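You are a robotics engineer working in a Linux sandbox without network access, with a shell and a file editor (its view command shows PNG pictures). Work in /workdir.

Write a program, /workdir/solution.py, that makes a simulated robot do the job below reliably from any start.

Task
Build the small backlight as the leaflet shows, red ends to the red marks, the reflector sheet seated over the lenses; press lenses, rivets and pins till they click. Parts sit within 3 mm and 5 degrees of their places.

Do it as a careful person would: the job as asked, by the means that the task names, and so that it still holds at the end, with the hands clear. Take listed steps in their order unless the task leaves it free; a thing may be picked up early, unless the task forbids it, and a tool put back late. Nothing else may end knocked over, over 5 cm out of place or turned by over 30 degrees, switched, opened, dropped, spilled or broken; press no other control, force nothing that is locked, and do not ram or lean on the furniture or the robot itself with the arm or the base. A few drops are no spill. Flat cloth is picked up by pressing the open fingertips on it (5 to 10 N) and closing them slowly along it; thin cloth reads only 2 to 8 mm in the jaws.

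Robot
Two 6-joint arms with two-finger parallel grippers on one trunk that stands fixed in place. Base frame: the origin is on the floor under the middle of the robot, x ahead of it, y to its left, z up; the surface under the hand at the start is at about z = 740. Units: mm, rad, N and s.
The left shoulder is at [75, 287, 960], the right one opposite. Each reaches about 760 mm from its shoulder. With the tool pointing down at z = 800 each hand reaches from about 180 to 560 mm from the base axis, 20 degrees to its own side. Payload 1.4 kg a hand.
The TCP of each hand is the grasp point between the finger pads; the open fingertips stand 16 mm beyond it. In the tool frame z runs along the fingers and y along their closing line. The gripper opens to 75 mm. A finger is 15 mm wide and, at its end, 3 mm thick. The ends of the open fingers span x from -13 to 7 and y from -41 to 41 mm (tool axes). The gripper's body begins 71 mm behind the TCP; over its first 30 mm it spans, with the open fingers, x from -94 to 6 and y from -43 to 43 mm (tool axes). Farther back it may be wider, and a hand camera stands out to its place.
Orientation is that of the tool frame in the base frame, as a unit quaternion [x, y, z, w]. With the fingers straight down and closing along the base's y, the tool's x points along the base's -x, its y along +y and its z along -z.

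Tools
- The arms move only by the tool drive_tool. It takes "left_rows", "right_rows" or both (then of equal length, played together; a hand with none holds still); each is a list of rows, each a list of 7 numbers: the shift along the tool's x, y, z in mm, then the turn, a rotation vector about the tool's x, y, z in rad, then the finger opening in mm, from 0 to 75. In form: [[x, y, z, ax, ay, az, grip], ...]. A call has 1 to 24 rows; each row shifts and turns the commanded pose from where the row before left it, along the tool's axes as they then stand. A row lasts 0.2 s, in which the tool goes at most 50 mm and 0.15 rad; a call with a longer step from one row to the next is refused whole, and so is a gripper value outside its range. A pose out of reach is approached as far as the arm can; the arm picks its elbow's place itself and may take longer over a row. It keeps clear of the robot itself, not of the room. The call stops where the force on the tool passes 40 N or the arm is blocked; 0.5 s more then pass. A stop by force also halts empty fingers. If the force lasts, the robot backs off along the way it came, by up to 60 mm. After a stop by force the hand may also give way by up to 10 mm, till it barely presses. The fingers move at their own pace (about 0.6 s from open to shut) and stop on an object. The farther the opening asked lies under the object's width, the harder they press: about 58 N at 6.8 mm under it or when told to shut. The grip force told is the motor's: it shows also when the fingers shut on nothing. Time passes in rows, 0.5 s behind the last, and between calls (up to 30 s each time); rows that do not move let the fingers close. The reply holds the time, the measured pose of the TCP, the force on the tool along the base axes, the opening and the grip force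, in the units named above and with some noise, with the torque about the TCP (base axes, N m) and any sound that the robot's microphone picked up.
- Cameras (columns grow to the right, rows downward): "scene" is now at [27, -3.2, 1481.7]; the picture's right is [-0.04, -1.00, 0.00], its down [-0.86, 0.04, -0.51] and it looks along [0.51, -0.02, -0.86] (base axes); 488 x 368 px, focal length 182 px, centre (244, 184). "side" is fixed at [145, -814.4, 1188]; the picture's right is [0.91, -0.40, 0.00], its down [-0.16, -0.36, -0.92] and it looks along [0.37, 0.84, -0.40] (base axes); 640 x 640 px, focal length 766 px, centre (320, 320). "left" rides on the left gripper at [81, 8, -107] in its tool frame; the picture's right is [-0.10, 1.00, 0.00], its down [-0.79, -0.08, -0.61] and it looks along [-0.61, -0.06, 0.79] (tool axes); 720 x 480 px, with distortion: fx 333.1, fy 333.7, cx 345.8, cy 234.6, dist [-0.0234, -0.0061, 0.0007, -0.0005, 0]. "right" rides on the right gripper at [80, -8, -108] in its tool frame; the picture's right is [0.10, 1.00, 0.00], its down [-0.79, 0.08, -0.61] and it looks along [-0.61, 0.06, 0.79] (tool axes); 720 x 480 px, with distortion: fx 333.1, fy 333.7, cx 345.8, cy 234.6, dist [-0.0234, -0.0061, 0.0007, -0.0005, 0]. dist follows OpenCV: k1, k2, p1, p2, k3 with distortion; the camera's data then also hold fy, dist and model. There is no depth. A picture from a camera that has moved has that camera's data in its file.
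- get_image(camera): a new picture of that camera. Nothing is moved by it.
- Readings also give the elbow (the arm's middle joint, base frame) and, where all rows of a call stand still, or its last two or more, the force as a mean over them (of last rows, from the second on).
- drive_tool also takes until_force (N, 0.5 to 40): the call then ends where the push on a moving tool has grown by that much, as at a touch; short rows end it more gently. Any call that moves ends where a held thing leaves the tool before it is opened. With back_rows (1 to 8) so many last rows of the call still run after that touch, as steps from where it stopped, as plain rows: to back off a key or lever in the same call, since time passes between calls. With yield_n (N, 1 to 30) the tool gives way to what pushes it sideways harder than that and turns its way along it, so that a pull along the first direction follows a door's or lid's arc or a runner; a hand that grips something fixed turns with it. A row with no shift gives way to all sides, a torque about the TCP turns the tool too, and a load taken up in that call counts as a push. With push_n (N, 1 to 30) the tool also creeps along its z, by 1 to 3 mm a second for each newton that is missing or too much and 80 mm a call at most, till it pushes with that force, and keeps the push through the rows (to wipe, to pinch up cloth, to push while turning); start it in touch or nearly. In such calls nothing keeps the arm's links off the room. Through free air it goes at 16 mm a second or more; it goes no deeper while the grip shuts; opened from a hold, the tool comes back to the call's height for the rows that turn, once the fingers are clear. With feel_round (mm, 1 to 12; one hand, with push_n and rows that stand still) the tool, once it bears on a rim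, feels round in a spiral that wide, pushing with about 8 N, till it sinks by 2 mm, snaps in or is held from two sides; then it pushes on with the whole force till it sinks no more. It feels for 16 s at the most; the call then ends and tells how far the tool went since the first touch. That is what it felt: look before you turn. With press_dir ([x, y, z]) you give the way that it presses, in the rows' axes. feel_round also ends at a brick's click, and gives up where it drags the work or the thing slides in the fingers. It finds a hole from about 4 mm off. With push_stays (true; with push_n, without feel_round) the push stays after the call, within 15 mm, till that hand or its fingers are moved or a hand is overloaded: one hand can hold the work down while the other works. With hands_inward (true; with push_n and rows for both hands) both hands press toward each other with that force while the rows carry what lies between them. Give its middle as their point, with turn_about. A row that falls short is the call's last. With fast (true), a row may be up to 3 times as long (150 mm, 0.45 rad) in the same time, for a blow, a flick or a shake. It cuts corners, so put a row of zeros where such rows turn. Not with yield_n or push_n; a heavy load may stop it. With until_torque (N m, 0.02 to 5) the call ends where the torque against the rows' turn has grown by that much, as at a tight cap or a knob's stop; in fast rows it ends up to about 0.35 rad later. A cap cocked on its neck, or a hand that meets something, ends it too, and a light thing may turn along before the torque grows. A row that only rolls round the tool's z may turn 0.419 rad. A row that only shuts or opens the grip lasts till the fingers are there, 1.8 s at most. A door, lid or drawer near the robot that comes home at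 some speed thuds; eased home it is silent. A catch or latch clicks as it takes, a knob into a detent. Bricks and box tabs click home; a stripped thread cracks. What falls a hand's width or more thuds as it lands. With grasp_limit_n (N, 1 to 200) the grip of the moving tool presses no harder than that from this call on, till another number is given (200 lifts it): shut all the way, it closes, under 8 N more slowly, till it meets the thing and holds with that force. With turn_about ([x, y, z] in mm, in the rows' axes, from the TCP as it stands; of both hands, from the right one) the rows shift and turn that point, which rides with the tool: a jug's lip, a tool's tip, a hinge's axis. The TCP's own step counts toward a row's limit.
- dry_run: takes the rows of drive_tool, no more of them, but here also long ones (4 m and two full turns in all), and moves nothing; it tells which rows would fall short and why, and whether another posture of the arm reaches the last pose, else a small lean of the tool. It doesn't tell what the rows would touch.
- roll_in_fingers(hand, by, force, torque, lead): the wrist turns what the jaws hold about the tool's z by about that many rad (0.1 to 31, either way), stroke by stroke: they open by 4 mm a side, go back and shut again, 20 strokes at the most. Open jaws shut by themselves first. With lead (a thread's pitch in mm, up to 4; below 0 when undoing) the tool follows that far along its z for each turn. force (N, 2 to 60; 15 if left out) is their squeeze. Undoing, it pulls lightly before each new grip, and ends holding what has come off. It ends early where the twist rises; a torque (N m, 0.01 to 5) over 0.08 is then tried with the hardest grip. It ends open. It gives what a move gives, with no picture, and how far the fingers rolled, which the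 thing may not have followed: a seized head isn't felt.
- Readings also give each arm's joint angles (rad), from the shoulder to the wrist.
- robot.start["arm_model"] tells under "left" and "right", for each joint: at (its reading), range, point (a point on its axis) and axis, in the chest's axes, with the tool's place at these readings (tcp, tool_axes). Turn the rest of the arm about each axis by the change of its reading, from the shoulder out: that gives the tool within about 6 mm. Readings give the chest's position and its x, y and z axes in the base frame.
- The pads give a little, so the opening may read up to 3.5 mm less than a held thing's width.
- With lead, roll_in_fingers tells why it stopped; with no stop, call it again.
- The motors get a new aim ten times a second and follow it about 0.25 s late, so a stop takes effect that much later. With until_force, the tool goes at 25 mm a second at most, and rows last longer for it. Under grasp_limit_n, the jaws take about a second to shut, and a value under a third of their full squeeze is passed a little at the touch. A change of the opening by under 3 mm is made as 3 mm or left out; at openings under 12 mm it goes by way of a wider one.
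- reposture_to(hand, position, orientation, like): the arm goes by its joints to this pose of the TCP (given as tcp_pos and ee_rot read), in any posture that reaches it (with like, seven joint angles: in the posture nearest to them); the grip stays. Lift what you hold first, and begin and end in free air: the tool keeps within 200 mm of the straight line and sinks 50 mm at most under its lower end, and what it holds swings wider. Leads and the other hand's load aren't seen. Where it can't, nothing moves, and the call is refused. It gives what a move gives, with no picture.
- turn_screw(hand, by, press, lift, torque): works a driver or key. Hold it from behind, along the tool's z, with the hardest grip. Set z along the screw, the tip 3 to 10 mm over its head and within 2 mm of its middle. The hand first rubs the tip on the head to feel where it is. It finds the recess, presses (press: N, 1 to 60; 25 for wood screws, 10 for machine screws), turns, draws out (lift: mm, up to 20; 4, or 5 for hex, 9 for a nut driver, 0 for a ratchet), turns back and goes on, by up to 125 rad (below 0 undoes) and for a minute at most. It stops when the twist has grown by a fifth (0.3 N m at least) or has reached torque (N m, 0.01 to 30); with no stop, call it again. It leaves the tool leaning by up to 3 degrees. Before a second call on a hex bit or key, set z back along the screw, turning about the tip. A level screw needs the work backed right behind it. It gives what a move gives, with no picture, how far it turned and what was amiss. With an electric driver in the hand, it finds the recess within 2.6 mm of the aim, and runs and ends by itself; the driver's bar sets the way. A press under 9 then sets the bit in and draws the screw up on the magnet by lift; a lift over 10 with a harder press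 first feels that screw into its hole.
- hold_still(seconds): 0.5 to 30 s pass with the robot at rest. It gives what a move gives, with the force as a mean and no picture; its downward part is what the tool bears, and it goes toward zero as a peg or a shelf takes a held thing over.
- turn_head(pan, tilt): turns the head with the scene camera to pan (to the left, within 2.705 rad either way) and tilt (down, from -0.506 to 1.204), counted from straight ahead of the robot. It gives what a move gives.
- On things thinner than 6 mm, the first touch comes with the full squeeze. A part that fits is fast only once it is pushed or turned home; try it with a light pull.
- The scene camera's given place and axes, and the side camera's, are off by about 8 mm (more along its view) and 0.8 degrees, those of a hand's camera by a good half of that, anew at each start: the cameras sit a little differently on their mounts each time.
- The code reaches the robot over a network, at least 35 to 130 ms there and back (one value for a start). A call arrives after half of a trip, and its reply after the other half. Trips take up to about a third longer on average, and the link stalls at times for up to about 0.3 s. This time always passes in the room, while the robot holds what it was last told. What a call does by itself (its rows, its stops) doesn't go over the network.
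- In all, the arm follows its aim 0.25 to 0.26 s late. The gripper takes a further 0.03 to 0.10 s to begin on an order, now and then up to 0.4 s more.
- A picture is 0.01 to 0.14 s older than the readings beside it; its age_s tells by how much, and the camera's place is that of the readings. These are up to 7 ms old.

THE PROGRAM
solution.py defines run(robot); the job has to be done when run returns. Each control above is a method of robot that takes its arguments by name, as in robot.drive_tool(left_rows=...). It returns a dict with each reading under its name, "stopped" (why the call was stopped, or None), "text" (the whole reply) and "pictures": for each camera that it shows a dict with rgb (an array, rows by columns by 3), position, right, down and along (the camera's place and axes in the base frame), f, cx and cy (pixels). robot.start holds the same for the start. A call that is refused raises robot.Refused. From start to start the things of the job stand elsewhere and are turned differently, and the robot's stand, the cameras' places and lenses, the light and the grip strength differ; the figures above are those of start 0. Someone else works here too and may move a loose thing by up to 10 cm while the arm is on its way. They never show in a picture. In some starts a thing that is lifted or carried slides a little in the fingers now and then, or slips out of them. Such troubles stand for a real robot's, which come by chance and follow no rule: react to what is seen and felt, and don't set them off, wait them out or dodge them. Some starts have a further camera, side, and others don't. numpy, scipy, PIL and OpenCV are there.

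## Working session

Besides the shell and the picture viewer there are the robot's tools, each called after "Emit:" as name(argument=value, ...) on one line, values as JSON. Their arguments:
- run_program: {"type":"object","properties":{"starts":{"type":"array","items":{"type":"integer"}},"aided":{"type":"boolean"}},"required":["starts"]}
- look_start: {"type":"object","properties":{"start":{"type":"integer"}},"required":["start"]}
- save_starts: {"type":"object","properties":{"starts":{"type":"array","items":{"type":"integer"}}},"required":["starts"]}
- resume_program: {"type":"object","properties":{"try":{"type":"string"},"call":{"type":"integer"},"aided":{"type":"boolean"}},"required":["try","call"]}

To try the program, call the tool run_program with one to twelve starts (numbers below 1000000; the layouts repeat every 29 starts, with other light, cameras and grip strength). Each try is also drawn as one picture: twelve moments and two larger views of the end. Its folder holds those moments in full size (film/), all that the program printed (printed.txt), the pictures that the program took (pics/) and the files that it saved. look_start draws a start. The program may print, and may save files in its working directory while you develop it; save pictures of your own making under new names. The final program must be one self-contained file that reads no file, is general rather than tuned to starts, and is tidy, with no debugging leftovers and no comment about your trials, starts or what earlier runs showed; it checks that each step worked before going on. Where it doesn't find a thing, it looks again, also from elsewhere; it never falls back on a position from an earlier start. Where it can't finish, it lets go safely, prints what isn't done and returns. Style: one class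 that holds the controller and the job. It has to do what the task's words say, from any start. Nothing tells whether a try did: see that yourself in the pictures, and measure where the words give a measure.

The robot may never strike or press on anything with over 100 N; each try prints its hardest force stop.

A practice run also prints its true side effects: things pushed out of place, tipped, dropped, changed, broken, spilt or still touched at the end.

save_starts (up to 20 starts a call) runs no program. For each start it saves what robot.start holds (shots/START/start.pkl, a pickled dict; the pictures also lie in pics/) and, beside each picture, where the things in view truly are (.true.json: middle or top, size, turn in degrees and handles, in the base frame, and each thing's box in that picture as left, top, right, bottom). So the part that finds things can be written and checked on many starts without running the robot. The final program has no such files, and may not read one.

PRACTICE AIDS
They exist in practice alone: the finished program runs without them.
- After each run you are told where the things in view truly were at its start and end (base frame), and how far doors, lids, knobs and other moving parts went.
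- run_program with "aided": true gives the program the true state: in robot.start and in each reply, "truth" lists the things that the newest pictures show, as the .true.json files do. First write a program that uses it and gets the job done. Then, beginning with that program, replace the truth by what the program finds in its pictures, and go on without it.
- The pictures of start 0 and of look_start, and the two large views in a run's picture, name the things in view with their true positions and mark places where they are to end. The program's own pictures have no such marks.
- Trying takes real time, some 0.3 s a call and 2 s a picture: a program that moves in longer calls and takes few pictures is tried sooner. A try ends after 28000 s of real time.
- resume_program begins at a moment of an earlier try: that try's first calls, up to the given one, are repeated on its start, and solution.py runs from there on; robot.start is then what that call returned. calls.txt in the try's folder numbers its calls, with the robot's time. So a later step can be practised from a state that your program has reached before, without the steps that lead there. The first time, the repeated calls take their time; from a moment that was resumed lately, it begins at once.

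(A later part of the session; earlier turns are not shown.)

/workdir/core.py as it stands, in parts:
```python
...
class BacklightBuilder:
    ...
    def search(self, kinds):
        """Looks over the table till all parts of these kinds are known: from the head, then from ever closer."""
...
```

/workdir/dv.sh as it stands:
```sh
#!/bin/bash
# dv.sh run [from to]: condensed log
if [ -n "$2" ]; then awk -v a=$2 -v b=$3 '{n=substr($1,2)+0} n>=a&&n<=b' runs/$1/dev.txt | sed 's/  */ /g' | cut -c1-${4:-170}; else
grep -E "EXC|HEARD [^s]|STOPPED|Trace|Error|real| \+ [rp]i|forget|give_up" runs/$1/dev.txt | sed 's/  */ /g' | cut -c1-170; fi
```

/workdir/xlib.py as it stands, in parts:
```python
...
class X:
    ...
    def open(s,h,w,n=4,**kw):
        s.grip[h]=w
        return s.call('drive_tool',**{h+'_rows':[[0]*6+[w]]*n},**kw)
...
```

View /workdir/tmp/m.png

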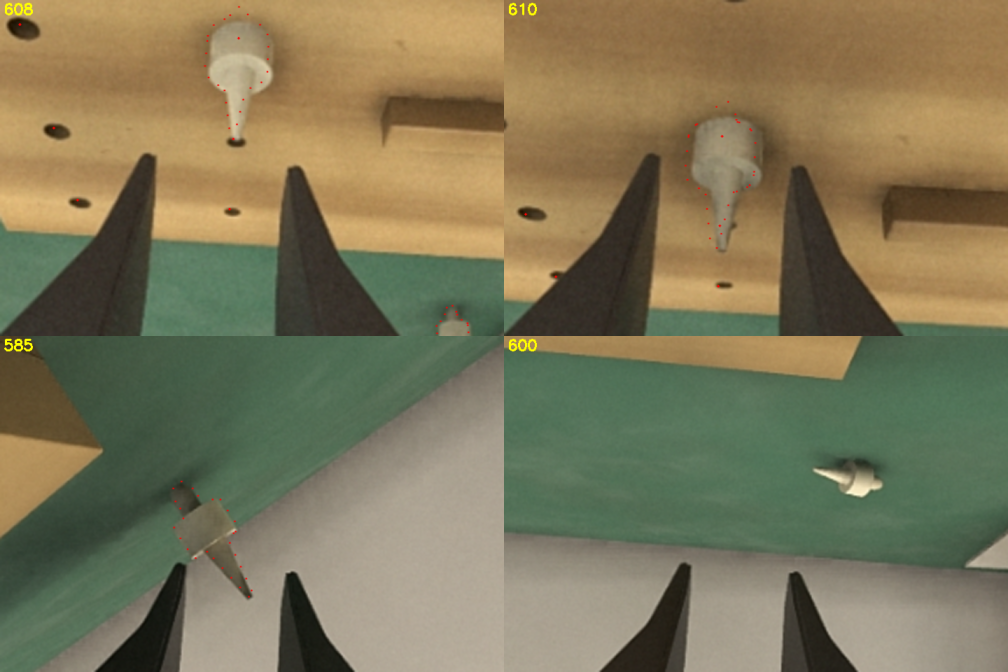

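```bash
cd /workdir; cat > tmp/a55.py <<'E'
import glob,re,sys,numpy as np
rows=[]
for f in sorted(glob.glob('runs/04[4-6]_*/dev.txt')+glob.glob('runs/05*/dev.txt')):
    if len(sys.argv)>1 and not any(a in f for a in sys.argv[1:]): continue
    cur=None
    for l in open(f,errors='ignore'):
        m=re.search(r'^\[(\d+).* pick (\w+) (rivet|pin)#\d+\[([^\]]*)\]y\S+?t(\d+) cost(\S+) lean(\d+)',l)
        if m:
            p=np.array(m[4].split(),float); d=np.hypot(p[0]-60,p[1]-(300 if m[2]=='left' else -300)); cur=None
            if d>690: cur=[d,f[5:17],int(f[14:].split('/')[0])%29,m[1],m[3],'t'+m[5],'c'+m[6],'l'+m[7]]; rows.append(cur)
        elif cur:
            if 'grip (0' in l: cur.append('w'+l.split(')')[1].split()[0])
            if 'EXC' in l: cur.append(l.split("('")[1][:30]); cur=None
            elif 'let_go' in l: cur.append('ok'); cur=None
for r in sorted(rows,key=lambda r:(r[4],r[0])): print('%.0f'%r[0],*r[1:])
E
python3 tmp/a55.py;  ./dv.sh 050_start344 520 745 125 | grep -a "pick\|EXC\|+ r\|grip (0\|deliver"
```

```text
704 046_start312 22 653 pin t0 c22.9 l55 w2.5 ok
718 044_start42/ 13 55 pin t0 c28.1 l64 w2.9 ok
718 045_start274 13 596 pin t0 c31.6 l64 w2.5 ok
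719 044_start71/ 13 55 pin t0 c27.4 l64 w2.6 ok
727 044_start33/ 4 64 pin t0 c25.7 l61 w4.6 ok
727 045_start274 13 551 pin t0 c36.2 l64 w2.2 ok
727 044_start71/ 13 222 pin t0 c36.5 l70 the fingers do not get round t
728 044_start71/ 13 256 pin t0 c36.5 l70 the fingers do not get round t
728 046_start294 4 649 pin t0 c27.9 l61 w2.6 ok
728 044_start71/ 13 288 pin t0 c36.9 l66 the pin is not where it was')

728 050_start332 13 574 pin t0 c35.7 l64 w0.0 the pin did not come into the 
728 044_start42/ 13 104 pin t0 c34.6 l68 w0.8 ok
744 046_start318 28 654 pin t0 c31.7 l66 w2.5 ok
745 044_start57/ 28 56 pin t0 c32.7 l65 w2.5 ok
693 050_start345 26 538 rivet t0 c25.0 l52 w14.2 ok
704 045_start276 15 497 rivet t0 c19.9 l52 w12.3 ok
704 050_start335 16 521 rivet t0 c24.0 l57 w12.9 ok
707 046_start292 2 515 rivet t0 c26.8 l55 w8.0 the rivet did not come into th
707 050_start319 0 651 rivet t0 c20.8 l52 w12.2 ok
708 050_start321 2 523 rivet t0 c26.3 l57 w13.9 ok
708 050_start330 11 550 rivet t0 c26.2 l55 w13.8 ok
721 050_start340 21 472 rivet t0 c25.5 l57 w14.6 ok
721 046_start311 21 486 rivet t0 c28.2 l57 w13.3 ok
721 044_start54/ 25 82 rivet t0 c33.8 l62 w14.3 ok
722 044_start83/ 25 61 rivet t0 c36.0 l62 w14.3 ok
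723 050_start344 25 609 rivet t0 c37.0 l62 w7.8 ok
728 044_start33/ 4 111 rivet t0 c32.9 l62 w0.0 the rivet did not come into th
729 050_start326 7 497 rivet t0 c29.5 l59 w14.5 ok
730 046_start294 4 483 rivet t0 c34.1 l61 w8.0 the rivet did not come into th
[545 953s] deliver left rivet#24[528.1 211.4 780.8]y85t0 cost16.7 lean12 -> [307. 143. 740.]
[552 968s] pick left rivet#24[307. 143. 740.]y60t0 cost0.6 lean16 -> (-70.0, 59.0, 3.5)
[564 983s] grip (0, 50) 0.0 [310.7 147.3 754. ]
[565 984s] EXC RuntimeError('the rivet did not come into the jaws')
[570 994s] pick right rivet#22[ 679.2 -256.5 740. ]y-3t0 cost15.4 lean36 -> [307. 145. 740.]
[577 1012s] grip (0, 50) 12.2 [ 682.5 -255.4 754. ]
[579 1013s] deliver right rivet#22[ 678.3 -256.3 777.8]y-3t0 cost12.9 lean36 -> [307. 145. 740.]
[586 1030s] pick left rivet#22[307. 145. 740.]y50t0 cost1.1 lean4 -> (-70.0, 59.0, 3.5)
[594 1046s] grip (0, 50) 12.2 [308.1 147.8 751. ]
[595 1048s] deliver left rivet#22[307.6 148.3 777.4]y50t0 cost2.3 lean4 -> (-70.0, 59.0, 3.5)
[609 1065s] pick right rivet#23[ 773.8 -182.1 740. ]y-5t0 cost37.0 lean62 -> [ 539. -221. 752.]
[631 1103s] grip (0, 20) 7.8 [ 777.8 -178.1 753. ]
[633 1104s] deliver right rivet#23[ 766.5 -178.1 775. ]y12t53 cost27.0 lean90 -> [305. 148. 747.]
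[641 1122s] pick right rivet#23[305. 148.5 747. ]y-90t90 cost16.3 lean38 -> [ 25. -75. 3.]
[650 1140s] grip (0, 50) 12.6 [298.7 136.4 745.3]
[652 1141s] deliver right rivet#23[297.8 149.6 785. ]y-134t90 cost11.4 lean38 -> [ 25. -75. 3.]
[662 1161s] pick right rivet#23[ 482.5 -281.2 743. ]y90t0 cost0.5 lean20 -> (70.0, -59.0, 3.5)
[669 1172s] grip (0, 50) 12.2 [ 484.5 -280.5 755.9]
[670 1174s] deliver right rivet#23[ 481.9 -281. 780.9]y90t0 cost0.3 lean20 -> (70.0, -59.0, 3.5)
[691 1208s] + rivet#30[332.3 127.2 740.6]y90t55
[691 1208s] pick left rivet#30[331.7 127. 740.6]y86t55 cost14.4 lean54 -> (-70.0, -59.0, 3.5)
[696 1226s] EXC RuntimeError('stopped in row 3 (left hand): the force on the tool passed its limit at 46 N (the readings are 
[701 1236s] pick left rivet#30[333.5 126.7 740.7]y101t55 cost2.0 lean4 -> (-70.0, -59.0, 3.5)
[712 1253s] EXC RuntimeError('stopped in row 2 (left hand): the force on the tool passed its limit at 43 N (the readings are 
[717 1265s] pick left rivet#30[335.4 127.3 739.4]y102t55 cost3.8 lean4 -> (-70.0, -59.0, 3.5)
[730 1284s] grip (0, 50) 23.6 [329.3 134.3 747.2]
[731 1285s] EXC RuntimeError('the rivet did not come into the jaws')
```

```bash
cd /workdir; python3 tmp/a52.py 050_; ./dv.sh 050_start344 554 564 110; ./dv.sh 050_start344 691 712 110 | grep -v "withdraw\|take_st\|fit_one"; python3 sh.py 050_start344 $(./dv.sh 050_start344 692 712 | grep -a "look left ('rivet" | sed 's/^.\([0-9]*\).*/\1/' | sed -n '1p;3p')
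```

```text
050_start319 [93 strip 40  F11 d-20.4 pull-0 | F14 d-20.3 pull-2 | F8 d-19.3 pull-2 | F12 d-20.5 pull-2 | F14 d-20.0 pull-2 | F12 d-20.0 pull-2
050_start319 [512 rivet 39  F19 d-19.6 pull1 | F20 d-19.9 pull-2 | F17 d-20.3 pull-3 | F17 d-20.4 pull-1 | F19 d-20.0 pull-2 | F13 d-20.3 pull-2
050_start319 [667 rivet 52 [-1.4  0.1] F22 d3.8 pull-1 | F25 d2.5 pull-2 | F27 d0.2 pull-2 | F24 d-4.2 pull-1
050_start319 [729 pin 20 [-0.6  0.5] F22 d5.7 pull-1 | F28 d-4.6 pull-1 | F21 d-2.9 pull-8 | F15 d-1.8 pull-1
050_start319 [784 pin 28 [-2.6 -0.3] F15 d6.1 pull-1 | F26 d5.5 pull-2 | F28 d3.7 pull-1 | F28 d1.7 pull-1 | F8 d4.6 pull-1
050_start321 [446 rivet 44 [-0.4 -0.4] F23 d5.1 pull0 | F25 d-4.8 pull-2
050_start321 [652 pin 48 [0.  0.8] F23 d4.4 pull-1 | F25 d1.0 pull-1 | F22 d-4.2 pull-2
050_start328 [97 strip 35 [-0.3  0.4] F10 d8.7 pull0 | F-1 d12.0 pull-2
050_start332 [484 rivet 32 [-0.2 -0.1] F25 d10.4 pull1 | F22 d2.4 pull-2
050_start335 [728 pin 20 [-1.1  0.5] F22 d6.3 pull-0 | F28 d4.4 pull-2 | F9 d-1.8 pull-1
050_start344 [497 rivet 12  F16 d-20.6 pull0 | F18 d-19.3 pull-1 | F17 d-19.5 pull-2 | F17 d-19.4 pull-1 | F16 d-20.3 pull-0 | F18 d-19.8 pull-1
{'strip': [26, 2], 'lens': [96, 0], 'rivet': [46, 5], 'pin': [35, 4]}
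[554 969s] look left ('rivet', False) pan#9:6/0.26/d0.7 sheet#10:11/0.41/d0.1
[554 969s] inspect rivet#24[307. 143. 740.]y60t0 ['left']
[556 972s] look left ('rivet', False) pan#9:8/0.23/d0.3 sheet#10:11/0.22/d0.1 pin#28:63/0.36/d0.0 rivet#24:46/
[558 975s] look left ('rivet', True) pan#9:7/0.24/d0.8 sheet#10:4/0.32/d0.1 rivet#24:37/0.49/d5.5
[560 978s] look left pan#9:6/0.12/d1.1 sheet#10:10/0.26/d0.2
[561 980s] mv [309.3 146. 755.9] miss [-0. -0.6 0.6] F [0.17 0.29 1.21] w 26.4
[562 980s] look left ('rivet', False) pan#9:4/0.22/d1.1 sheet#10:7/0.39/d0.2
[563 982s] mv [309.3 146. 753.4] miss [ 0.4 0.5 -0.6] F [0.26 0.35 1.14] w 26.4
[563 983s] STOPPED stopped in row 1 (left hand): the force on the tool passed its limit at 40 N (the readings 
[564 983s] grip (0, 50) 0.0 [310.7 147.3 754. ]
[691 1208s] look left pan#9:7/0.38/d0.3 sheet#10:9/0.36/d0.2
[691 1208s] + rivet#30[332.3 127.2 740.6]y90t55
[691 1208s] pick left rivet#30[331.7 127. 740.6]y86t55 cost14.4 lean54 -> (-70.0, -59.0, 3.5)
[693 1221s] look left ('rivet', True) rivet#30:54/0.60/d0.5 rivet#30:62/0.30/d0.5 pan#9:4/0.35/d0.7 sheet#10:1
[694 1224s] mv [332.9 140.2 749.3] miss [-1.6 0.5 -0.7] F [-4.53 4.4 9.77] w 26.2
[695 1224s] look left ('rivet', True) pan#9:3/0.10/d1.2 sheet#10:9/0.68/d0.5 rivet#30:40/0.36/d1.2
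[695 1226s] STOPPED stopped in row 3 (left hand): the force on the tool passed its limit at 46 N (the readings
[696 1226s] EXC RuntimeError('stopped in row 3 (left hand): the force on the tool passed its limit at 46 N (th
[697 1227s] mv [312. 150.3 784.5] miss [ 0.7 0.9 -0.6] F [ 0.77 -0.31 -1.17] w 26.4
[699 1231s] inspect pan#9[462.9 142.9 740. ]y-95t0
[701 1236s] look left ('pan', True) sheet#10:16/0.30/d1.0 pan#9:7/0.63/d0.1
[701 1236s] pick left rivet#30[333.5 126.7 740.7]y101t55 cost2.0 lean4 -> (-70.0, -59.0, 3.5)
[703 1241s] look left ('rivet', True) rivet#30:64/0.58/d2.8
[704 1244s] mv [333. 137.5 748.3] miss [-0.3 -1.2 1. ] F [-2.64 1.43 5.43] w 26.4
[705 1244s] look left ('rivet', True) rivet#30:66/0.37/d0.4
[706 1246s] mv [333.6 137.3 745.6] miss [-1.3 -1.9 2.9] F [-6.09 14.35 22.35] w 26.4
[707 1247s] mv [333.6 137.3 745.6] miss [-1.3 -1.6 2.5] F [-6.98 15.33 24.5 ] w 26.2
[708 1248s] mv [333.6 137.3 745.6] miss [-1. -2. 2.1] F [-10.38 20.67 30.57] w 26.4
[709 1249s] mv [333.6 137.3 745.6] miss [-1. -1.9 2.1] F [-10.65 18.17 30.23] w 26.4
[710 1251s] mv [333.6 137.3 745.6] miss [-1. -1.9 2.2] F [-9.34 17.85 28.17] w 26.4
[711 1252s] mv [333.6 137.3 745.6] miss [-1.1 -1.9 2.1] F [-8.39 18.31 30. ] w 26.2
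[711 1253s] STOPPED stopped in row 2 (left hand): the force on the tool passed its limit at 43 N (the readings
[712 1253s] EXC RuntimeError('stopped in row 2 (left hand): the force on the tool passed its limit at 43 N (th
```

View /workdir/tmp/m.png

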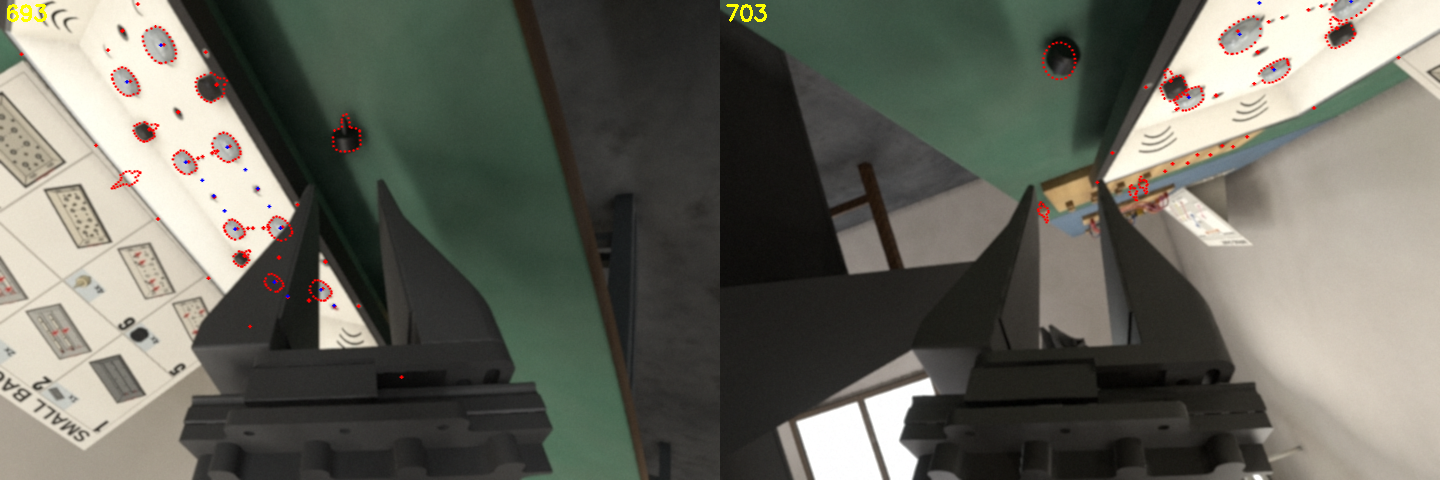

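```bash
cd /workdir && wc -l src/* && cat src/00_head.py src/60_job.py src/70_run.py
```

```text
   290 src/00_head.py
    73 src/10_kin.py
   157 src/20_filter.py
   190 src/30_vision.py
    91 src/35_parts.py
   161 src/40_motion.py
   246 src/45_plan.py
   161 src/50_find.py
   191 src/55_look.py
   321 src/60_job.py
    23 src/70_run.py
  1904 total
"""Builds the small backlight: strips, lenses, reflector sheet, rivets, pins.

The arms' readings are off by millimetres and degrees, so everything is guided
by the hand cameras. Each camera is calibrated on the outline of its own
fingers. One Kalman filter then learns the errors of both arms together with
the places of all things, from the round marks that the things carry.
Poses are 4 x 4 matrices; units are mm, rad and N.
"""
import itertools
from types import SimpleNamespace as Record

import cv2
import numpy as np
from numpy.linalg import inv as inverse
from scipy import ndimage
from scipy.linalg import block_diag

DEG = np.pi / 180
HANDS = ("left", "right")
UP = np.array([0.0, 0.0, 1.0])

# The arms. Joint angles count from the posture with the upper arm upright, the
# forearm level and the tool down; the left arm is the mirror of the right one.
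SHOULDER = {"left": np.array([60.0, 300, 960]), "right": np.array([60.0, -300, 960])}
JOINT_SIGN = {"left": np.array([-1.0, 1, 1, 1, -1, -1]), "right": np.ones(6)}
JOINT_ZERO = np.array([0, 0, 1, 1, 1, 0]) * np.pi / 2
JOINT_AXES = np.array([[0.0, 0, 1], [0, 1, 0], [0, 1, 0], [0, 1, 0], [-1, 0, 0], [0, 0, -1]])
LINKS = np.array([[20, 0, 0], [0, 0, 264], [245, 0, 60], [0, 0, -74], [0, 0, 0], [-44, 0, -166.3]])
STRAIGHT = np.arctan2(LINKS[2, 0], LINKS[2, 2])
JOINT_LOW = np.array([-2.5, -1.53, 0.45, -1.53, 0.04, -2.059]) - JOINT_ZERO
JOINT_HIGH = np.array([2.5, 2.05, 3.05, 1.535, 3.1, 2.059]) - JOINT_ZERO
JOINT_STIFFNESS = np.array([350e3, 350e3, 350e3, 40e3, 40e3, 40e3])

# An arm's errors, their usual size and their spread: turn and shift of its foot, joint
# offsets, sag of four joints, turn and shift of the tool, the play of the joints, and
# the shoulder's sag under the forearm.
ARM_USUAL = np.r_[0, -1.2, 0, 0, 0, 0, 0, 0.65, 0.3, 0, 0, 0, 0.3, 0, 0.5, 0.4, np.zeros(12), 0.3] * DEG
ARM_SPREAD = np.r_[[0.5 * DEG] * 3, 14, 14, 10, np.array([1, 1, 1, 4, 3, 3]) * DEG,
                   np.array([0.25, 0.25, 0.3, 0.6]) * DEG, [0.4 * DEG] * 3, [0.6] * 3,
                   np.array([0.1, 0.04, 0.04, 0.08, 0.08, 0.12, 0.5]) * DEG]
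PLAY = slice(22, 28)

# The elbow's error is kept below this, and it settles by no more than this in a row.
MOST_ELBOW_ERROR = 0.35
ELBOW_SETTLING = 0.016

# The ways in which a thing's pose may be off: three shifts and three turns.
ON_THE_LEVEL = np.array([1.0, 1, 0, 0, 0, 1])
IN_THE_JAWS = np.array([1.0, 0.3, 1, 0.2, 0.2, 0.2])
ASKEW = np.array([1.4, 0.7, 1.4, 3.4, 0.6, 3.4])
SWUNG = np.array([0, 0, 0, 0, 1.2, 0])
IN_THE_PINCH = np.array([1.0, 1, 1, 10, 5, 5])
ANY_SHIFT = np.array([1.0, 1, 1, 0, 0, 0])
ANY_WAY = np.ones(6)

# Corners of a finger's outline in tool axes (y from its inner face), and the
# stretches between them that show against the background.
FINGER = np.array([[4.9, 0.15, 16], [5.6, 2.63, 16.37], [5.4, 7.6, -10.9],
                   [5.9, 14.35, -28], [-6.1, 0.03, 15.7], [-31.5, 0.45, -14]])
FINGERTIPS = np.array([0.0, 0, 16])
FINGER_EDGES = ((0, 1, 0.35, 0.65, 3), (1, 2, 0.12, 0.8, 12), (2, 3, 0.3, 1, 8),
                (4, 0, 0.25, 0.8, 5), (5, 4, 0.3, 0.9, 10))
FINGER_HULLS = (np.vstack([FINGER[[0, 1, 2, 4, 5]], [[5.4, 0, -11], [-6, 2.5, 15.7]]]),
                np.vstack([FINGER[[2, 3, 5]], [[5.4, 0, -11], [6, 0, -60], [6, 30, -60],
                                               [-75, 0, -55], [-75, 30, -60]]]))

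# Balls that stand for the hand when it must keep clear of things: x, y, z, radius.
FINGER_BALLS = np.vstack([np.linspace(a, b, n) for a, b, n in (
    ((5, 0, 16, 0), (-6, 0, 16, 0), 3), ((5, 2.6, 16, 0), (5.4, 7.6, -11, 2), 5),
    ((5.6, 11, -20, 2), (6, 30, -60, 3), 4), ((5.2, 0, 6, 1), (6, 0, -60, 3), 6),
    ((-6, 2.6, 16, 0), (-40, 12, -21, 2), 6), ((-14, 0, 6, 1), (-40, 0, -21, 2), 3),
    ((-55, 0, -29, 2), (-95, 0, -40, 2), 4), ((-55, 16, -29, 2), (-95, 20, -40, 2), 4),
    ((-95, 0, -50, 3), (-95, 0, -70, 3), 3), ((-95, 13, -50, 3), (-95, 16, -70, 3), 3),
    ((-95, 26, -50, 3), (-95, 32, -70, 3), 3))])
HAND_BALLS = np.array([(x, y, -80, 10) for x in (0, -45, -90) for y in (-43, -15, 15, 43)]
                      + [(x, 0, -120, 8) for x in (20, 40, 60)]
                      + [(-44 + 35 * x, 35 * y, z, 10) for x, y in ((1, 0), (-1, 0), (0, 1), (0, -1))
                         for z in (-130, -180, -240)])
CAMERA_BALLS = np.array([(x, y, z, 2) for x in (-11, 0, 11) for y in (-11, 11) for z in (-2, -13, -24)])

# Heights: the table's in the base frame, the others above the table.
TABLE = 740.0
BOARD_TOP = 12.0
BOARD_BARS = 22.0
PAN_FLOOR = 8.0
PAN_RAILS = 11.0
PAN_RIM = 39.0
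CRUISE = 50.0

# Postures: degrees outward from the shoulder, reach, height, degrees of lean.
PARKED = (65, 240, 990, 0)

# Ways for a hand to evade things: how far up, how far back, degrees of lean.
EVASIONS = np.array(list(itertools.product((0, 8, 16, 25, 35, 50, 70, 100, 140, 180), range(0, 241, 20), (0, 15))))

# Ways to look at a thing: distance, degrees of twist and degrees of lean.
VIEWPOINTS = ((250, 0, 15), (220, 40, 5), (300, -30, 15))

# Places in the pan, whose x runs away from the red end.
STRIP_ROWS = (-34.0, 34.0)
LED_STEPS = (-103.0, -35.0, 35.0, 103.0)
RIVET_HOLES = tuple((x, y) for x in (-70.0, 70.0) for y in (-59.0, 59.0))
PIN_HOLES = tuple((x, 0.0) for x in (-125.0, -69.0, 69.0, 125.0))

SEATS = {
    "strip": [(0.0, y, PAN_FLOOR) for y in STRIP_ROWS],
    "lens": [(x, y, PAN_RAILS) for x in LED_STEPS for y in STRIP_ROWS],
    "sheet": [(0.0, 0.0, PAN_RAILS)],
    "rivet": [(x, y, PAN_RAILS - 7.5) for x, y in RIVET_HOLES],
    "pin": [(x, y, PAN_RAILS - 7.5) for x, y in PIN_HOLES],
}

# Rivets and pins: the length of their stem, and the height at which a pin is taken by its spike.
STEMMED = ("rivet", "pin")
STEM = 9.0
SPIKE = 28.5

# Places on the wooden board that holds the strips and the lenses.
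STRIP_RESTS = ((0.0, 82.0, BOARD_BARS), (0.0, 32.0, BOARD_BARS))
LENS_POSTS = tuple((x, y, 21.0) for x in (-145.0, -103.0, -61.0, -19.0) for y in (-25.0, -75.0))
BOARD_HOLES = tuple((x, -75.0, BOARD_TOP - STEM) for x in (25.0, 65.0, 105.0, 145.0))

# Round marks of the large things: x, y, z (from the underside), radius, look.
DARK, BRIGHT, YELLOW = range(3)
MARKS = {
    "pan": np.array([(x, y, PAN_RAILS, 2.75, DARK) for x, y in PIN_HOLES]
                    + [(x, y, PAN_RAILS, 2.0, DARK) for x, y in RIVET_HOLES]
                    + [(x, y, 39.4, 1.9, BRIGHT) for x in range(-160, 161, 80) for y in (-106, 106)]),
    "board": np.array([(x, y, 12, r, DARK) for x in (25, 65, 105, 145)
                       for y, r in ((-25, 2.55), (-75, 3.55))]),
    "sheet": np.array([(x, y, 0.6, 10.5, DARK) for x in LED_STEPS for y in STRIP_ROWS]
                      + [(x, y, 0.6, 4.5, DARK) for x in (-126, 0, 126) for y in STRIP_ROWS]
                      + [(x, y, 0.6, 4.5, DARK) for x, y in PIN_HOLES]
                      + [(x, y, 0.6, 3.7, DARK) for x, y in RIVET_HOLES]
                      + [(x, y, 0.6, 1.5, DARK) for x in (-35, 35) for y in (-16, -8, 8, 16)]),
    "strip": np.array([(x, 0, 2.9, 2.5, DARK) for x in (-126, 0)]
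                      + [(x, 0, 3.0, 2.2, YELLOW) for x in (-16, 16)]
                      + [(x, 0, 5.3, 1.8, YELLOW) for x in LED_STEPS]),
}
RED_BAND = np.array([(x, y, 3.0) for x in (-119, -117) for y in (-4, 0, 4)])
TRAYS = ("pan", "sheet", "board")
HALF_SIZE = {"pan": (184, 109), "board": (165, 102), "sheet": (174, 99), "strip": (135, 9)}

# How they look from afar: their material, the height of their rim, and the cells that gaps in them span.
LOOKS = {"pan": ("grey", 37, 1), "board": ("wood", 12, 17), "sheet": ("white", 26, 1), "strip": ("white", 15, 1)}

# Profiles of the round parts: radius and height of each ring, from below.
PROFILES = {
    "lens": np.array([(9.5, 0), (9.5, 1.5), (9, 3), (9, 6.3), (8.3, 7.6), (6, 9)]),
    "rivet": np.array([(0.7, 0), (2, 3), (2, 9), (7, 9), (7, 16.5), (5.5, 18)]),
    "pin": np.array([(1.2, 0), (2.8, 3.5), (2.8, 9), (7, 9), (7, 18), (3.2, 18), (0.7, 34)]),
}

# The middle of their thick part, and the tilts in degrees at which they can rest.
MIDDLE = {"lens": 4.5, "rivet": 13.5, "pin": 13.5}
TILTS = {"lens": (0,), "rivet": (0, 55, 73, 90, 180), "pin": (0, 90)}

# How they show: the contrast of a clear edge, how much a yellow tint counts toward it, how well their
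# outline has to fit at least, the head start of the upright posture, and the materials that they never look like.
SHOWING = {
    "lens": Record(edge=0.035, tint=0, fit=0.36, start=-0.04, never=("black", "table", "wood", "red")),
    "rivet": Record(edge=0.12, tint=0, fit=0.29, start=0.06, never=("light",)),
    "pin": Record(edge=0.12, tint=12, fit=0.29, start=0.06, never=("black", "table")),
}
CORE = 3.0 * np.vstack([np.eye(3), -np.eye(3)])

# How parts are handled, in the leaflet's order: their width in the jaws, the opening to go
# round them and to let go, the squeeze, the height of the fingers' lowest corner on them,
# how far above their seat they are lined up and let go, and the hardest push on them.
HANDLING = {
    "strip": Record(width=17, around=30, loose=23, squeeze=30, low=0.4, above=12.5, drop=2.5, push=7),
    "lens": Record(width=17.4, around=32, loose=27, squeeze=50, low=2.2, above=5, drop=0, push=22),
    "sheet": Record(width=0, around=14, loose=6, squeeze=25, low=0.0, above=13, drop=9, push=0),
    "rivet": Record(width=12.5, around=26, loose=23, squeeze=50, low=11.5, above=12, drop=0, push=22),
    "pin": Record(width=12.5, around=26, loose=23, squeeze=50, low=11.5, above=12, drop=0, push=22),
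}
SHEET_BITE = 14.0
GIVE = 0.22
DEEPER = 2.2
RELAY_COST = 6.0
DEAD_END = 1000.0
MOST_FAILURES = 12

# The map of how high things stand: its corner, its cell and its number of cells.
MAP_CORNER = np.array([50.0, -750.0])
MAP_CELL = 2.0
MAP_SHAPE = (500, 850)
MAP_CELLS = (np.moveaxis(np.indices(MAP_SHAPE), 0, -1) + 0.5) * MAP_CELL + MAP_CORNER
MAP_REACH = np.linalg.norm(np.abs(MAP_CELLS) - SHOULDER["left"][:2], axis=-1)
TABLE_AND_STAND = np.where(np.all(np.abs(MAP_CELLS) < (170, 425), -1), 900, TABLE).astype(np.float32)


Setback = RuntimeError


def shift(x=0.0, y=0.0, z=0.0):
    pose = np.eye(4)
    pose[:3, 3] = x, y, z
    return pose


def turn(x=0.0, y=0.0, z=0.0):
    pose = np.eye(4)
    pose[:3, :3] = cv2.Rodrigues(np.array([x, y, z], float))[0]
    return pose


def turn_of(pose):
    """The rotation vector of a pose."""
    rotation = pose[:3, :3]
    sine = (rotation - rotation.T)[[2, 0, 1], [1, 2, 0]] / 2
    size = np.linalg.norm(sine)
    return sine * np.arctan2(size, (np.trace(rotation) - 1) / 2) / max(size, 1e-12)


def part_of(pose, share):
    return shift(*share * pose[:3, 3]) @ turn(*share * turn_of(pose))


def apply(pose, points):
    """Points in the axes of a pose (or of each of a stack of poses), in the outer axes."""
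    origin = pose[:3, 3] if pose.ndim == 2 else pose[..., None, :3, 3]
    return np.asarray(points, float) @ np.swapaxes(pose[..., :3, :3], -1, -2) + origin


def wrap(angle):
    return (angle + np.pi) % (2 * np.pi) - np.pi


def length(vectors):
    return np.linalg.norm(vectors, axis=-1)


def slopes(function, at, step=1e-5):
    """The value of a function and its Jacobian, by finite differences."""
    value = function(at)
    columns = [(function(at + step * unit) - value) / step for unit in np.eye(len(at))]
    return value, np.array(columns).T


def pointing_down(heading, lean=0.0):
    """The tool with its camera facing `heading`, the fingers leaning that way by `lean`."""
    return turn(z=heading) @ turn(y=np.pi - lean)


def optics_of(picture):
    """What it takes to project into a picture: the lens, and the camera's pose as given."""
    camera = shift(*picture["position"])
    left, _, right = np.linalg.svd(np.array([picture["right"], picture["down"], picture["along"]]).T)
    camera[:3, :3] = left @ right
    return Record(camera=camera, rgb=np.asarray(picture["rgb"], np.float32), edges={},
                  focal=np.array([picture["f"], picture.get("fy", picture["f"])]),
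                  centre=np.array([picture["cx"], picture["cy"]]),
                  distortion=np.array(picture.get("dist", np.zeros(5)), float))


class BacklightBuilder:
    """The controller of the two arms and the job."""

    def __init__(self, robot):
        self.robot = robot
        self.state = np.zeros(0)
        self.covariance = np.zeros((0, 0))
        self.things = []
        self.pan = None
        self.clicked = False
        self.setbacks = self.failures = 0
        self.last_loss = SHOULDER["right"][:2]
        self.head_error = np.eye(4)
        self.table = np.zeros(MAP_SHAPE, bool)
        self.fixtures = TABLE_AND_STAND
        self.arms = {hand: Record(index=self.add_states(ARM_SPREAD), grip=75.0, held=None, least_width=0, lag=np.eye(4))
                     for hand in HANDS}
        self.read(robot.start)
        for hand, arm in self.arms.items():
            arm.command, arm.seen_at = self.forward(hand, arm.joints), arm.joints
            arm.mount = inverse(arm.command) @ optics_of(robot.start["pictures"][hand]).camera
            self.anchor(hand)

    def read(self, reply):
        """Takes in a reply. The joint readings are refined by the finer reading of the TCP."""
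        self.reading = reply
        for hand, arm in self.arms.items():
            joints = JOINT_SIGN[hand] * (np.delete(reply[hand + "_joint angles"], 2) - JOINT_ZERO)
            tcp, jacobian = slopes(lambda q: self.forward(hand, q)[:3, 3], joints)
            gap = np.array(reply[hand + "_tcp_pos"]) - tcp
            arm.joints = joints + jacobian.T @ np.linalg.solve(jacobian @ jacobian.T + 3000 * np.eye(3), gap)
            arm.width = reply[hand + "_width"]
            arm.force = np.array(reply.get(hand + "_mean force", reply[hand + "_wrist_force"]))

    # -------------------------------------------------------------- handling

    def approach(self, hand, target, tool, above):
        """Comes to hover over the pose that `tool()` gives, and makes sure that the target is there."""
        self.hover(hand, tool(), above)
        view = self.look(hand, target)
        if target is None or target.seen:
            return view
        if not self.inspect(target, [hand]):
            raise Setback(f"the {target.kind} is not where it was")
        self.hover(hand, tool(), above)
        return self.look(hand)

    def reach_down(self, hand, part, tool, deeper):
        """Brings the open fingers round a part from above; askew of a pin, they open wider on one side for its spike."""
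        arm, around = self.arms[hand], HANDLING[part.kind].around
        wider = 8 * (inverse(self.pose_of(part)) @ tool())[2, 1] * (part.kind == "pin")
        arm.grip = around + 2 * abs(wider)
< truncated lines 322-351 >
...pped crosswise into the jaws.
        """
        hand, part = carry.hand, carry.part
        arm, way = self.arms[hand], HANDLING[part.kind]
        pinch = part.kind == "sheet"
        on_post = part.kind == "lens" and tuple(part.rest[:3, 3]) in LENS_POSTS
        askew = part.kind in PROFILES and self.is_upright(part) and abs(carry.grasp[2, 1]) > 0.1
        by_spike = askew and part.kind == "pin"

        def tool():
            return self.pose_of(part) @ carry.grasp

        self.loosen(part, 1.2 * ANY_SHIFT * (part.parent is None))
        if pinch or askew:
            self.reach_along(hand, part, tool)
        else:
            self.reach_down(hand, part, tool, DEEPER * on_post)
        self.set_grip(hand, 0, 20 if askew else way.squeeze)
        far = length((self.pose_of(part)[:3, 3] - SHOULDER[hand])[:2]) > 650
        crosswise = far and part.kind == "rivet" and arm.width <= way.width - 2.5
        arm.least_width = 0.5 if by_spike or crosswise else way.width - 2.5
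        if not arm.least_width < arm.width < way.width + (2.5 if carry.stop.seat else 6):
            self.set_grip(hand, way.around)
            part.examined = False
            raise Setback(f"the {part.kind} did not come into the jaws")
        off = inverse(self.tool_pose(hand)) @ tool()
        x, _, z = apply(off, FINGERTIPS)
        in_hand = shift(x, 0, z) @ turn(y=turn_of(off)[1]) @ shift(*-FINGERTIPS) @ inverse(carry.grasp)
        in_hand[1, 3] *= part.kind != "strip"
        if by_spike or crosswise:
            closing = carry.grasp[:3, 1]
            height, angle = ((SPIKE, 1.2 * np.tan(closing[2])) if by_spike else
                             (MIDDLE["rivet"], -np.copysign(np.arccos(abs(closing[2])), closing[2]) / length(closing[:2])))
            in_hand = in_hand @ shift(z=height) @ turn(*np.cross(closing, UP) * angle) @ shift(z=-height)
        self.put(part, in_hand, IN_THE_PINCH if pinch else 0.2 * IN_THE_JAWS, hand=hand)
        arm.held, part.badly_held, part.seat = part, on_post or crosswise or not carry.final, None
        self.rise(hand, 40)
        if not carry.stop.seat and not on_post:
            self.check_load(self.look(hand))

    def check_load(self, view, knocked=False):
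        """Sees whether the part has slid in the fingers, and fails if it is gone."""
        arm = self.arms[view.hand]
        part = arm.held
        if arm.width < arm.least_width or (part.kind == "sheet" and not self.shows_sheet(view, part)):
            part.examined = False
            raise Setback(f"the {part.kind} has slipped")
        if part.kind != "lens":
            askew = part.kind in PROFILES and abs(part.rest[1, 2]) > 0.1
            self.loosen(part, 1.5 * (ASKEW if askew else IN_THE_JAWS) + SWUNG * (knocked or part.kind in MARKS))
            seen = self.track(view, part, 5 if part.kind == "sheet" else 2)
            if not seen and part.kind in PROFILES and self.has_swung(view, part):
                raise Setback(f"the {part.kind} has turned in the fingers")

    def has_swung(self, view, part):
        """Looks whether a round part lies quite differently in the jaws, and if so, notes how."""
        held, middle = self.local_pose(part), MIDDLE[part.kind] * UP
        poses = [shift(*apply(held, middle)) @ turn(y=angle * DEG) @ shift(*-middle) for angle in range(0, 360, 10)]
        fits = [self.fit_outline(view, part.kind, self.tool_pose(view.hand) @ pose, 25) for pose in poses]
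        alike = np.array(poses)[:, :3, 2] @ held[:3, 2]
        merits = np.array([fit.share * fit.merit for fit in fits]) * (1 + 0.2 * alike + 0.4 * (alike > 0.92))
        swung = merits.max() > 0.45 and alike[merits.argmax()] <= 0.92
        if swung:
            self.put(part, poses[merits.argmax()], 3 * IN_THE_JAWS + 2 * SWUNG, hand=view.hand)
            self.track_outline(view, part)
            part.badly_held = True
        return swung

    def deliver(self, carry):
        """Brings the held part to a stop and lets go of it, unless it doesn't go home there."""
        hand, part, stop = carry.hand, carry.part, carry.stop

        def tool(height, aside=(0, 0)):
            return shift(*aside, height) @ self.pose_of(stop.parent) @ carry.end @ inverse(self.local_pose(part))

        target = self.chain(stop.parent)[-1] if stop.parent and part.kind != "sheet" else None
        self.check_load(self.approach(hand, target, lambda: tool(stop.above), 30))
        self.go(hand, tool(stop.above + 2))
        if stop.seat or stop.above > 10:
            self.check_load(self.look(hand))
        if stop.seat and HANDLING[part.kind].push:
            if not self.press_home(hand, tool):
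                part.badly_held = True
                self.failures += 1
                return self.rise(hand, 35)
        else:
            self.go(hand, tool(stop.above), (0.7, 0.7, 3), 3 * (stop.above > 10))
            self.go(hand, tool(stop.drop + 0.5))
            self.move(hand, tool(stop.drop - 1.5), still=0)
            missed_hole = stop.drop and part.kind in PROFILES and (self.tool_pose(hand) - tool(0))[2, 3] > 5
            carry.end = shift(z=STEM * missed_hole) @ carry.end
        self.let_go(hand, carry.end, stop.parent)
        part.seat = stop.seat
        if stop.seat and part.kind in MARKS:
            self.check_seat(part)
        elif stop.seat and not self.clicked:
            part.seat = None
            raise Setback(f"the {part.kind} has come off again")

    def press_home(self, hand, tool):
        """Presses the held part into its seat, after a miss where that most likely still is; tells whether it went."""
        arm = self.arms[hand]
        part, way = arm.held, HANDLING[arm.held.kind]

        def off_seat():
            return apply(self.tool_pose(hand), FINGERTIPS) - apply(tool(0), FINGERTIPS)

        def is_home():
            return off_seat()[2] < 4.5 and (self.clicked or part.kind not in PROFILES)

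        def sticks():
            return off_seat()[2] < 3.5 and not self.clicked and part.kind in STEMMED

        def press(height, most):
            push = 0
            while not is_home() and height > -12 and push < 40 and length(off_seat()[:2] - landed) < 5:
                borne = arm.force[2] - unloaded
                if borne > most or (borne > 12 and off_seat()[2] + GIVE * borne > 6.5):
                    break
                if borne < 4 and not push:
                    height -= 5 if height > 0 else 3
                else:
                    push += np.clip(most - borne, 4, 11)
                self.move(hand, tool(height, aim), 1, push)
            if push:
                self.move(hand, tool(min(height, -1), aim), 0)

        offsets = np.moveaxis(np.mgrid[-20:21, -20:21], 0, -1) / 4
        belief = (1 + (length(offsets) / 2.2) ** 2 + (offsets @ tool(0)[:2, 1] / 1.5) ** 2) ** -2
        for attempt in range(6):
            aim = offsets.reshape(-1, 2)[ndimage.gaussian_filter(belief, 2.5).argmax()]
            self.go(hand, tool(way.above, aim), (0.7, 0.7, 2), 3)
            if attempt % 2:
                self.check_load(self.look(hand), knocked=True)
            self.clicked, unloaded = False, arm.force[2]
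            self.go(hand, tool(way.above - 4, aim), (0.5, 0.5, 3), 3)
            landed = off_seat()[:2]
            press(way.above - 4, way.push * (1 + 0.13 * min(attempt, 2)))
            if sticks():
                self.check_load(self.look(hand), knocked=True)
            if sticks():
                self.take_higher(hand)
                press(1, 1.26 * way.push)
            for thing in [self.pan] + self.all_of("strip"):
                self.loosen(thing, 0.3 * ON_THE_LEVEL)
            if is_home():
                return True
            belief *= 1 - 0.93 * np.exp(-(length(offsets - (landed + aim) / 2) / 1.3) ** 4)
        return False

    def take_higher(self, hand):
        """Takes a new hold on a part that sticks in its hole, so that the fingers leave room to press it home."""
        part = self.arms[hand].held
        way, pose, tool = HANDLING[part.kind], self.pose_of(part), self.tool_pose(hand)
        lowest = apply(inverse(self.local_pose(part)), FINGER)[:, 2].min()
        self.set_grip(hand, way.loose)
        self.go(hand, shift(z=max(way.low - lowest, 0) + 0.5) @ tool, (1, 1, 0.6), 3)
        self.set_grip(hand, 0, way.squeeze)
        self.put(part, inverse(self.tool_pose(hand)) @ pose, IN_THE_JAWS, hand=hand)

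    def let_go(self, hand, pose, parent):
        arm = self.arms[hand]
        part = arm.held
        self.set_grip(hand, HANDLING[part.kind].loose)
        arm.held = None
        self.put(part, pose, ON_THE_LEVEL, parent)
        if not self.is_upright(part):
            on_its_side = self.lying(part.kind, np.arctan2(pose[1, 2], pose[0, 2]) / DEG, 90)
            self.put(part, shift(*apply(pose, MIDDLE[part.kind] * UP)[:2], TABLE) @ on_its_side, 2 * ON_THE_LEVEL)
        if part.kind == "sheet":
            self.go(hand, self.tool_pose(hand) @ shift(z=-30))
        self.rise(hand, 35)

    def check_seat(self, part):
        """Measures whether a strip or the sheet lies flat in its seat."""
        self.loosen(part, np.array([2, 2, 3, 3 * (part.kind == "sheet"), 3, 2]))
        seen = self.inspect(part)
        corners = self.body(part.kind)
        off = np.abs(apply(self.local_pose(part), corners) - apply(part.rest, corners)).max(0)
        if not seen or np.any(off > (2.5, 2.5, 3)):
            part.seat, part.examined = None, seen
            raise Setback(f"the {part.kind} is not in its seat")
        self.put(part, part.rest, 0.5 * ON_THE_LEVEL, self.pan)

    def count_seated(self):
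        """Looks whether all round parts that were fitted are still there."""
        unseen = [part for part in self.all_of(*PROFILES) if part.seat]
        for distance, twist, lean in VIEWPOINTS * 2:
            middle = np.mean([self.pose_of(part)[:3, 3] for part in unseen], 0)
            view = self.look(self.aim_at(middle, distance, twist=twist, lean=lean), self.pan)
            unseen = [part for part in unseen if self.fit_outline(view, part.kind, self.pose_of(part), 4).share < 0.55]
            if not unseen:
                return
        for thing in unseen if self.pan.seen else [self.pan]:
            thing.examined, thing.seat = False, None
        raise Setback(f"a {unseen[0].kind} is missing from its seat")

    def withdraw(self):
        """Gets the hands clear after a setback, and notes what they have lost."""
        for hand, arm in self.arms.items():
            part = arm.held
            lost = self.has_lost()
            if apply(self.tool_pose(hand), FINGERTIPS)[2] < TABLE + CRUISE:
                self.rise(hand, 35)
            if part:
                self.drive(hand, [], still=3)
            if part and (lost or not part.examined or arm.width < arm.least_width):
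                arm.held, part.examined = None, False
                self.put(part, shift(*self.pose_of(part)[:2, 3], TABLE), ON_THE_LEVEL)
                self.set_grip(hand, 20)
        for part in self.all_of(*PROFILES):
            if not part.examined:
                self.last_loss = self.pose_of(part)[:2, 3]
                self.forget(part)

    def take_stock(self):
        """Finds again the large things that are not where they were."""
        view = self.overview()
        (sheet,) = self.all_of("sheet")
        for thing in sorted(self.all_of(*MARKS), key=lambda thing: thing is not sheet):
            hidden = thing is not sheet and not sheet.seat and np.any(self.footprint(sheet, -15) & self.footprint(thing))
            if thing.hand or thing.seat or hidden:
                continue
            moved = all(length((pose - self.pose_of(thing))[:2, 3]) > 25 for pose in self.locate(view, thing.kind))
            if (moved or not thing.examined) and not (thing.examined and self.inspect(thing)):
                self.find_large(thing, view)

    # --------------------------------------------------------------- the job

    def free_seats(self, kind):
        return [seat for seat in SEATS[kind] if all(part.seat != seat for part in self.all_of(kind))]

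    def next_pair(self, kind):
        """The free seat that is the hardest to reach, and the part that is best brought there."""
        seat = max(self.free_seats(kind), key=lambda seat: min(
            length(apply(self.pose_of(self.pan), seat) - SHOULDER[hand]) for hand in HANDS))
        loose = [part for part in self.all_of(kind) if not part.seat]
        if not loose:
            raise Setback(f"a {kind} is not to be found")
        return seat, min(loose, key=lambda part: (not part.hand, self.plan(part, seat, False).cost, self.pose_of(part)[0, 3]))

    def fit_one(self, kind):
        """Brings one part of a kind to its seat."""
        loose = [part for part in self.all_of(kind) if not part.seat]
        if kind in self.lacking() and (not loose or self.failures == 1) and not any(part.hand for part in loose):
            self.search([kind])
        seat, part = self.next_pair(kind)
        for _ in range(7):
            if not part.hand:
                self.pick(self.next_carry(part, seat))
            self.deliver(self.next_carry(part, seat))
            if part.seat:
                return
        raise Setback(f"a {kind} does not get to its place")

    def build(self):
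        self.survey()
        for kind in HANDLING:
            while self.free_seats(kind):
                try:
                    if self.failures:
                        self.withdraw()
                        self.take_stock()
                    self.fit_one(kind)
                    self.failures = 0
                    if kind in PROFILES and not self.free_seats(kind):
                        self.count_seated()
                except (Setback, self.robot.Refused) as setback:
                    print("Setback:", setback)
                    self.setbacks, self.failures = self.setbacks + 1, self.failures + 1
                    if self.failures > MOST_FAILURES:
                        raise
        self.make_room_for(None)


    def give_up(self):
        """Puts down what the hands hold and takes them out of the way."""
        for hand, arm in self.arms.items():
            try:
                if arm.held:
                    arm.held.badly_held = True
                    self.deliver(self.next_carry(arm.held, SEATS[arm.held.kind][0]))
                self.take_posture(hand, *PARKED)
            except (Setback, self.robot.Refused) as setback:
                print(f"The {hand} hand could not finish clearing up:", setback)
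                self.set_grip(hand, 30)


def run(robot):
    builder = BacklightBuilder(robot)
    try:
        builder.build()
        print("The backlight is built.")
    except (Setback, robot.Refused) as setback:
        builder.give_up()
        print(f"Stopped because {setback}. Not fitted:",
              ", ".join(f"{len(builder.free_seats(kind))} x {kind}" for kind in HANDLING if builder.free_seats(kind)))
```

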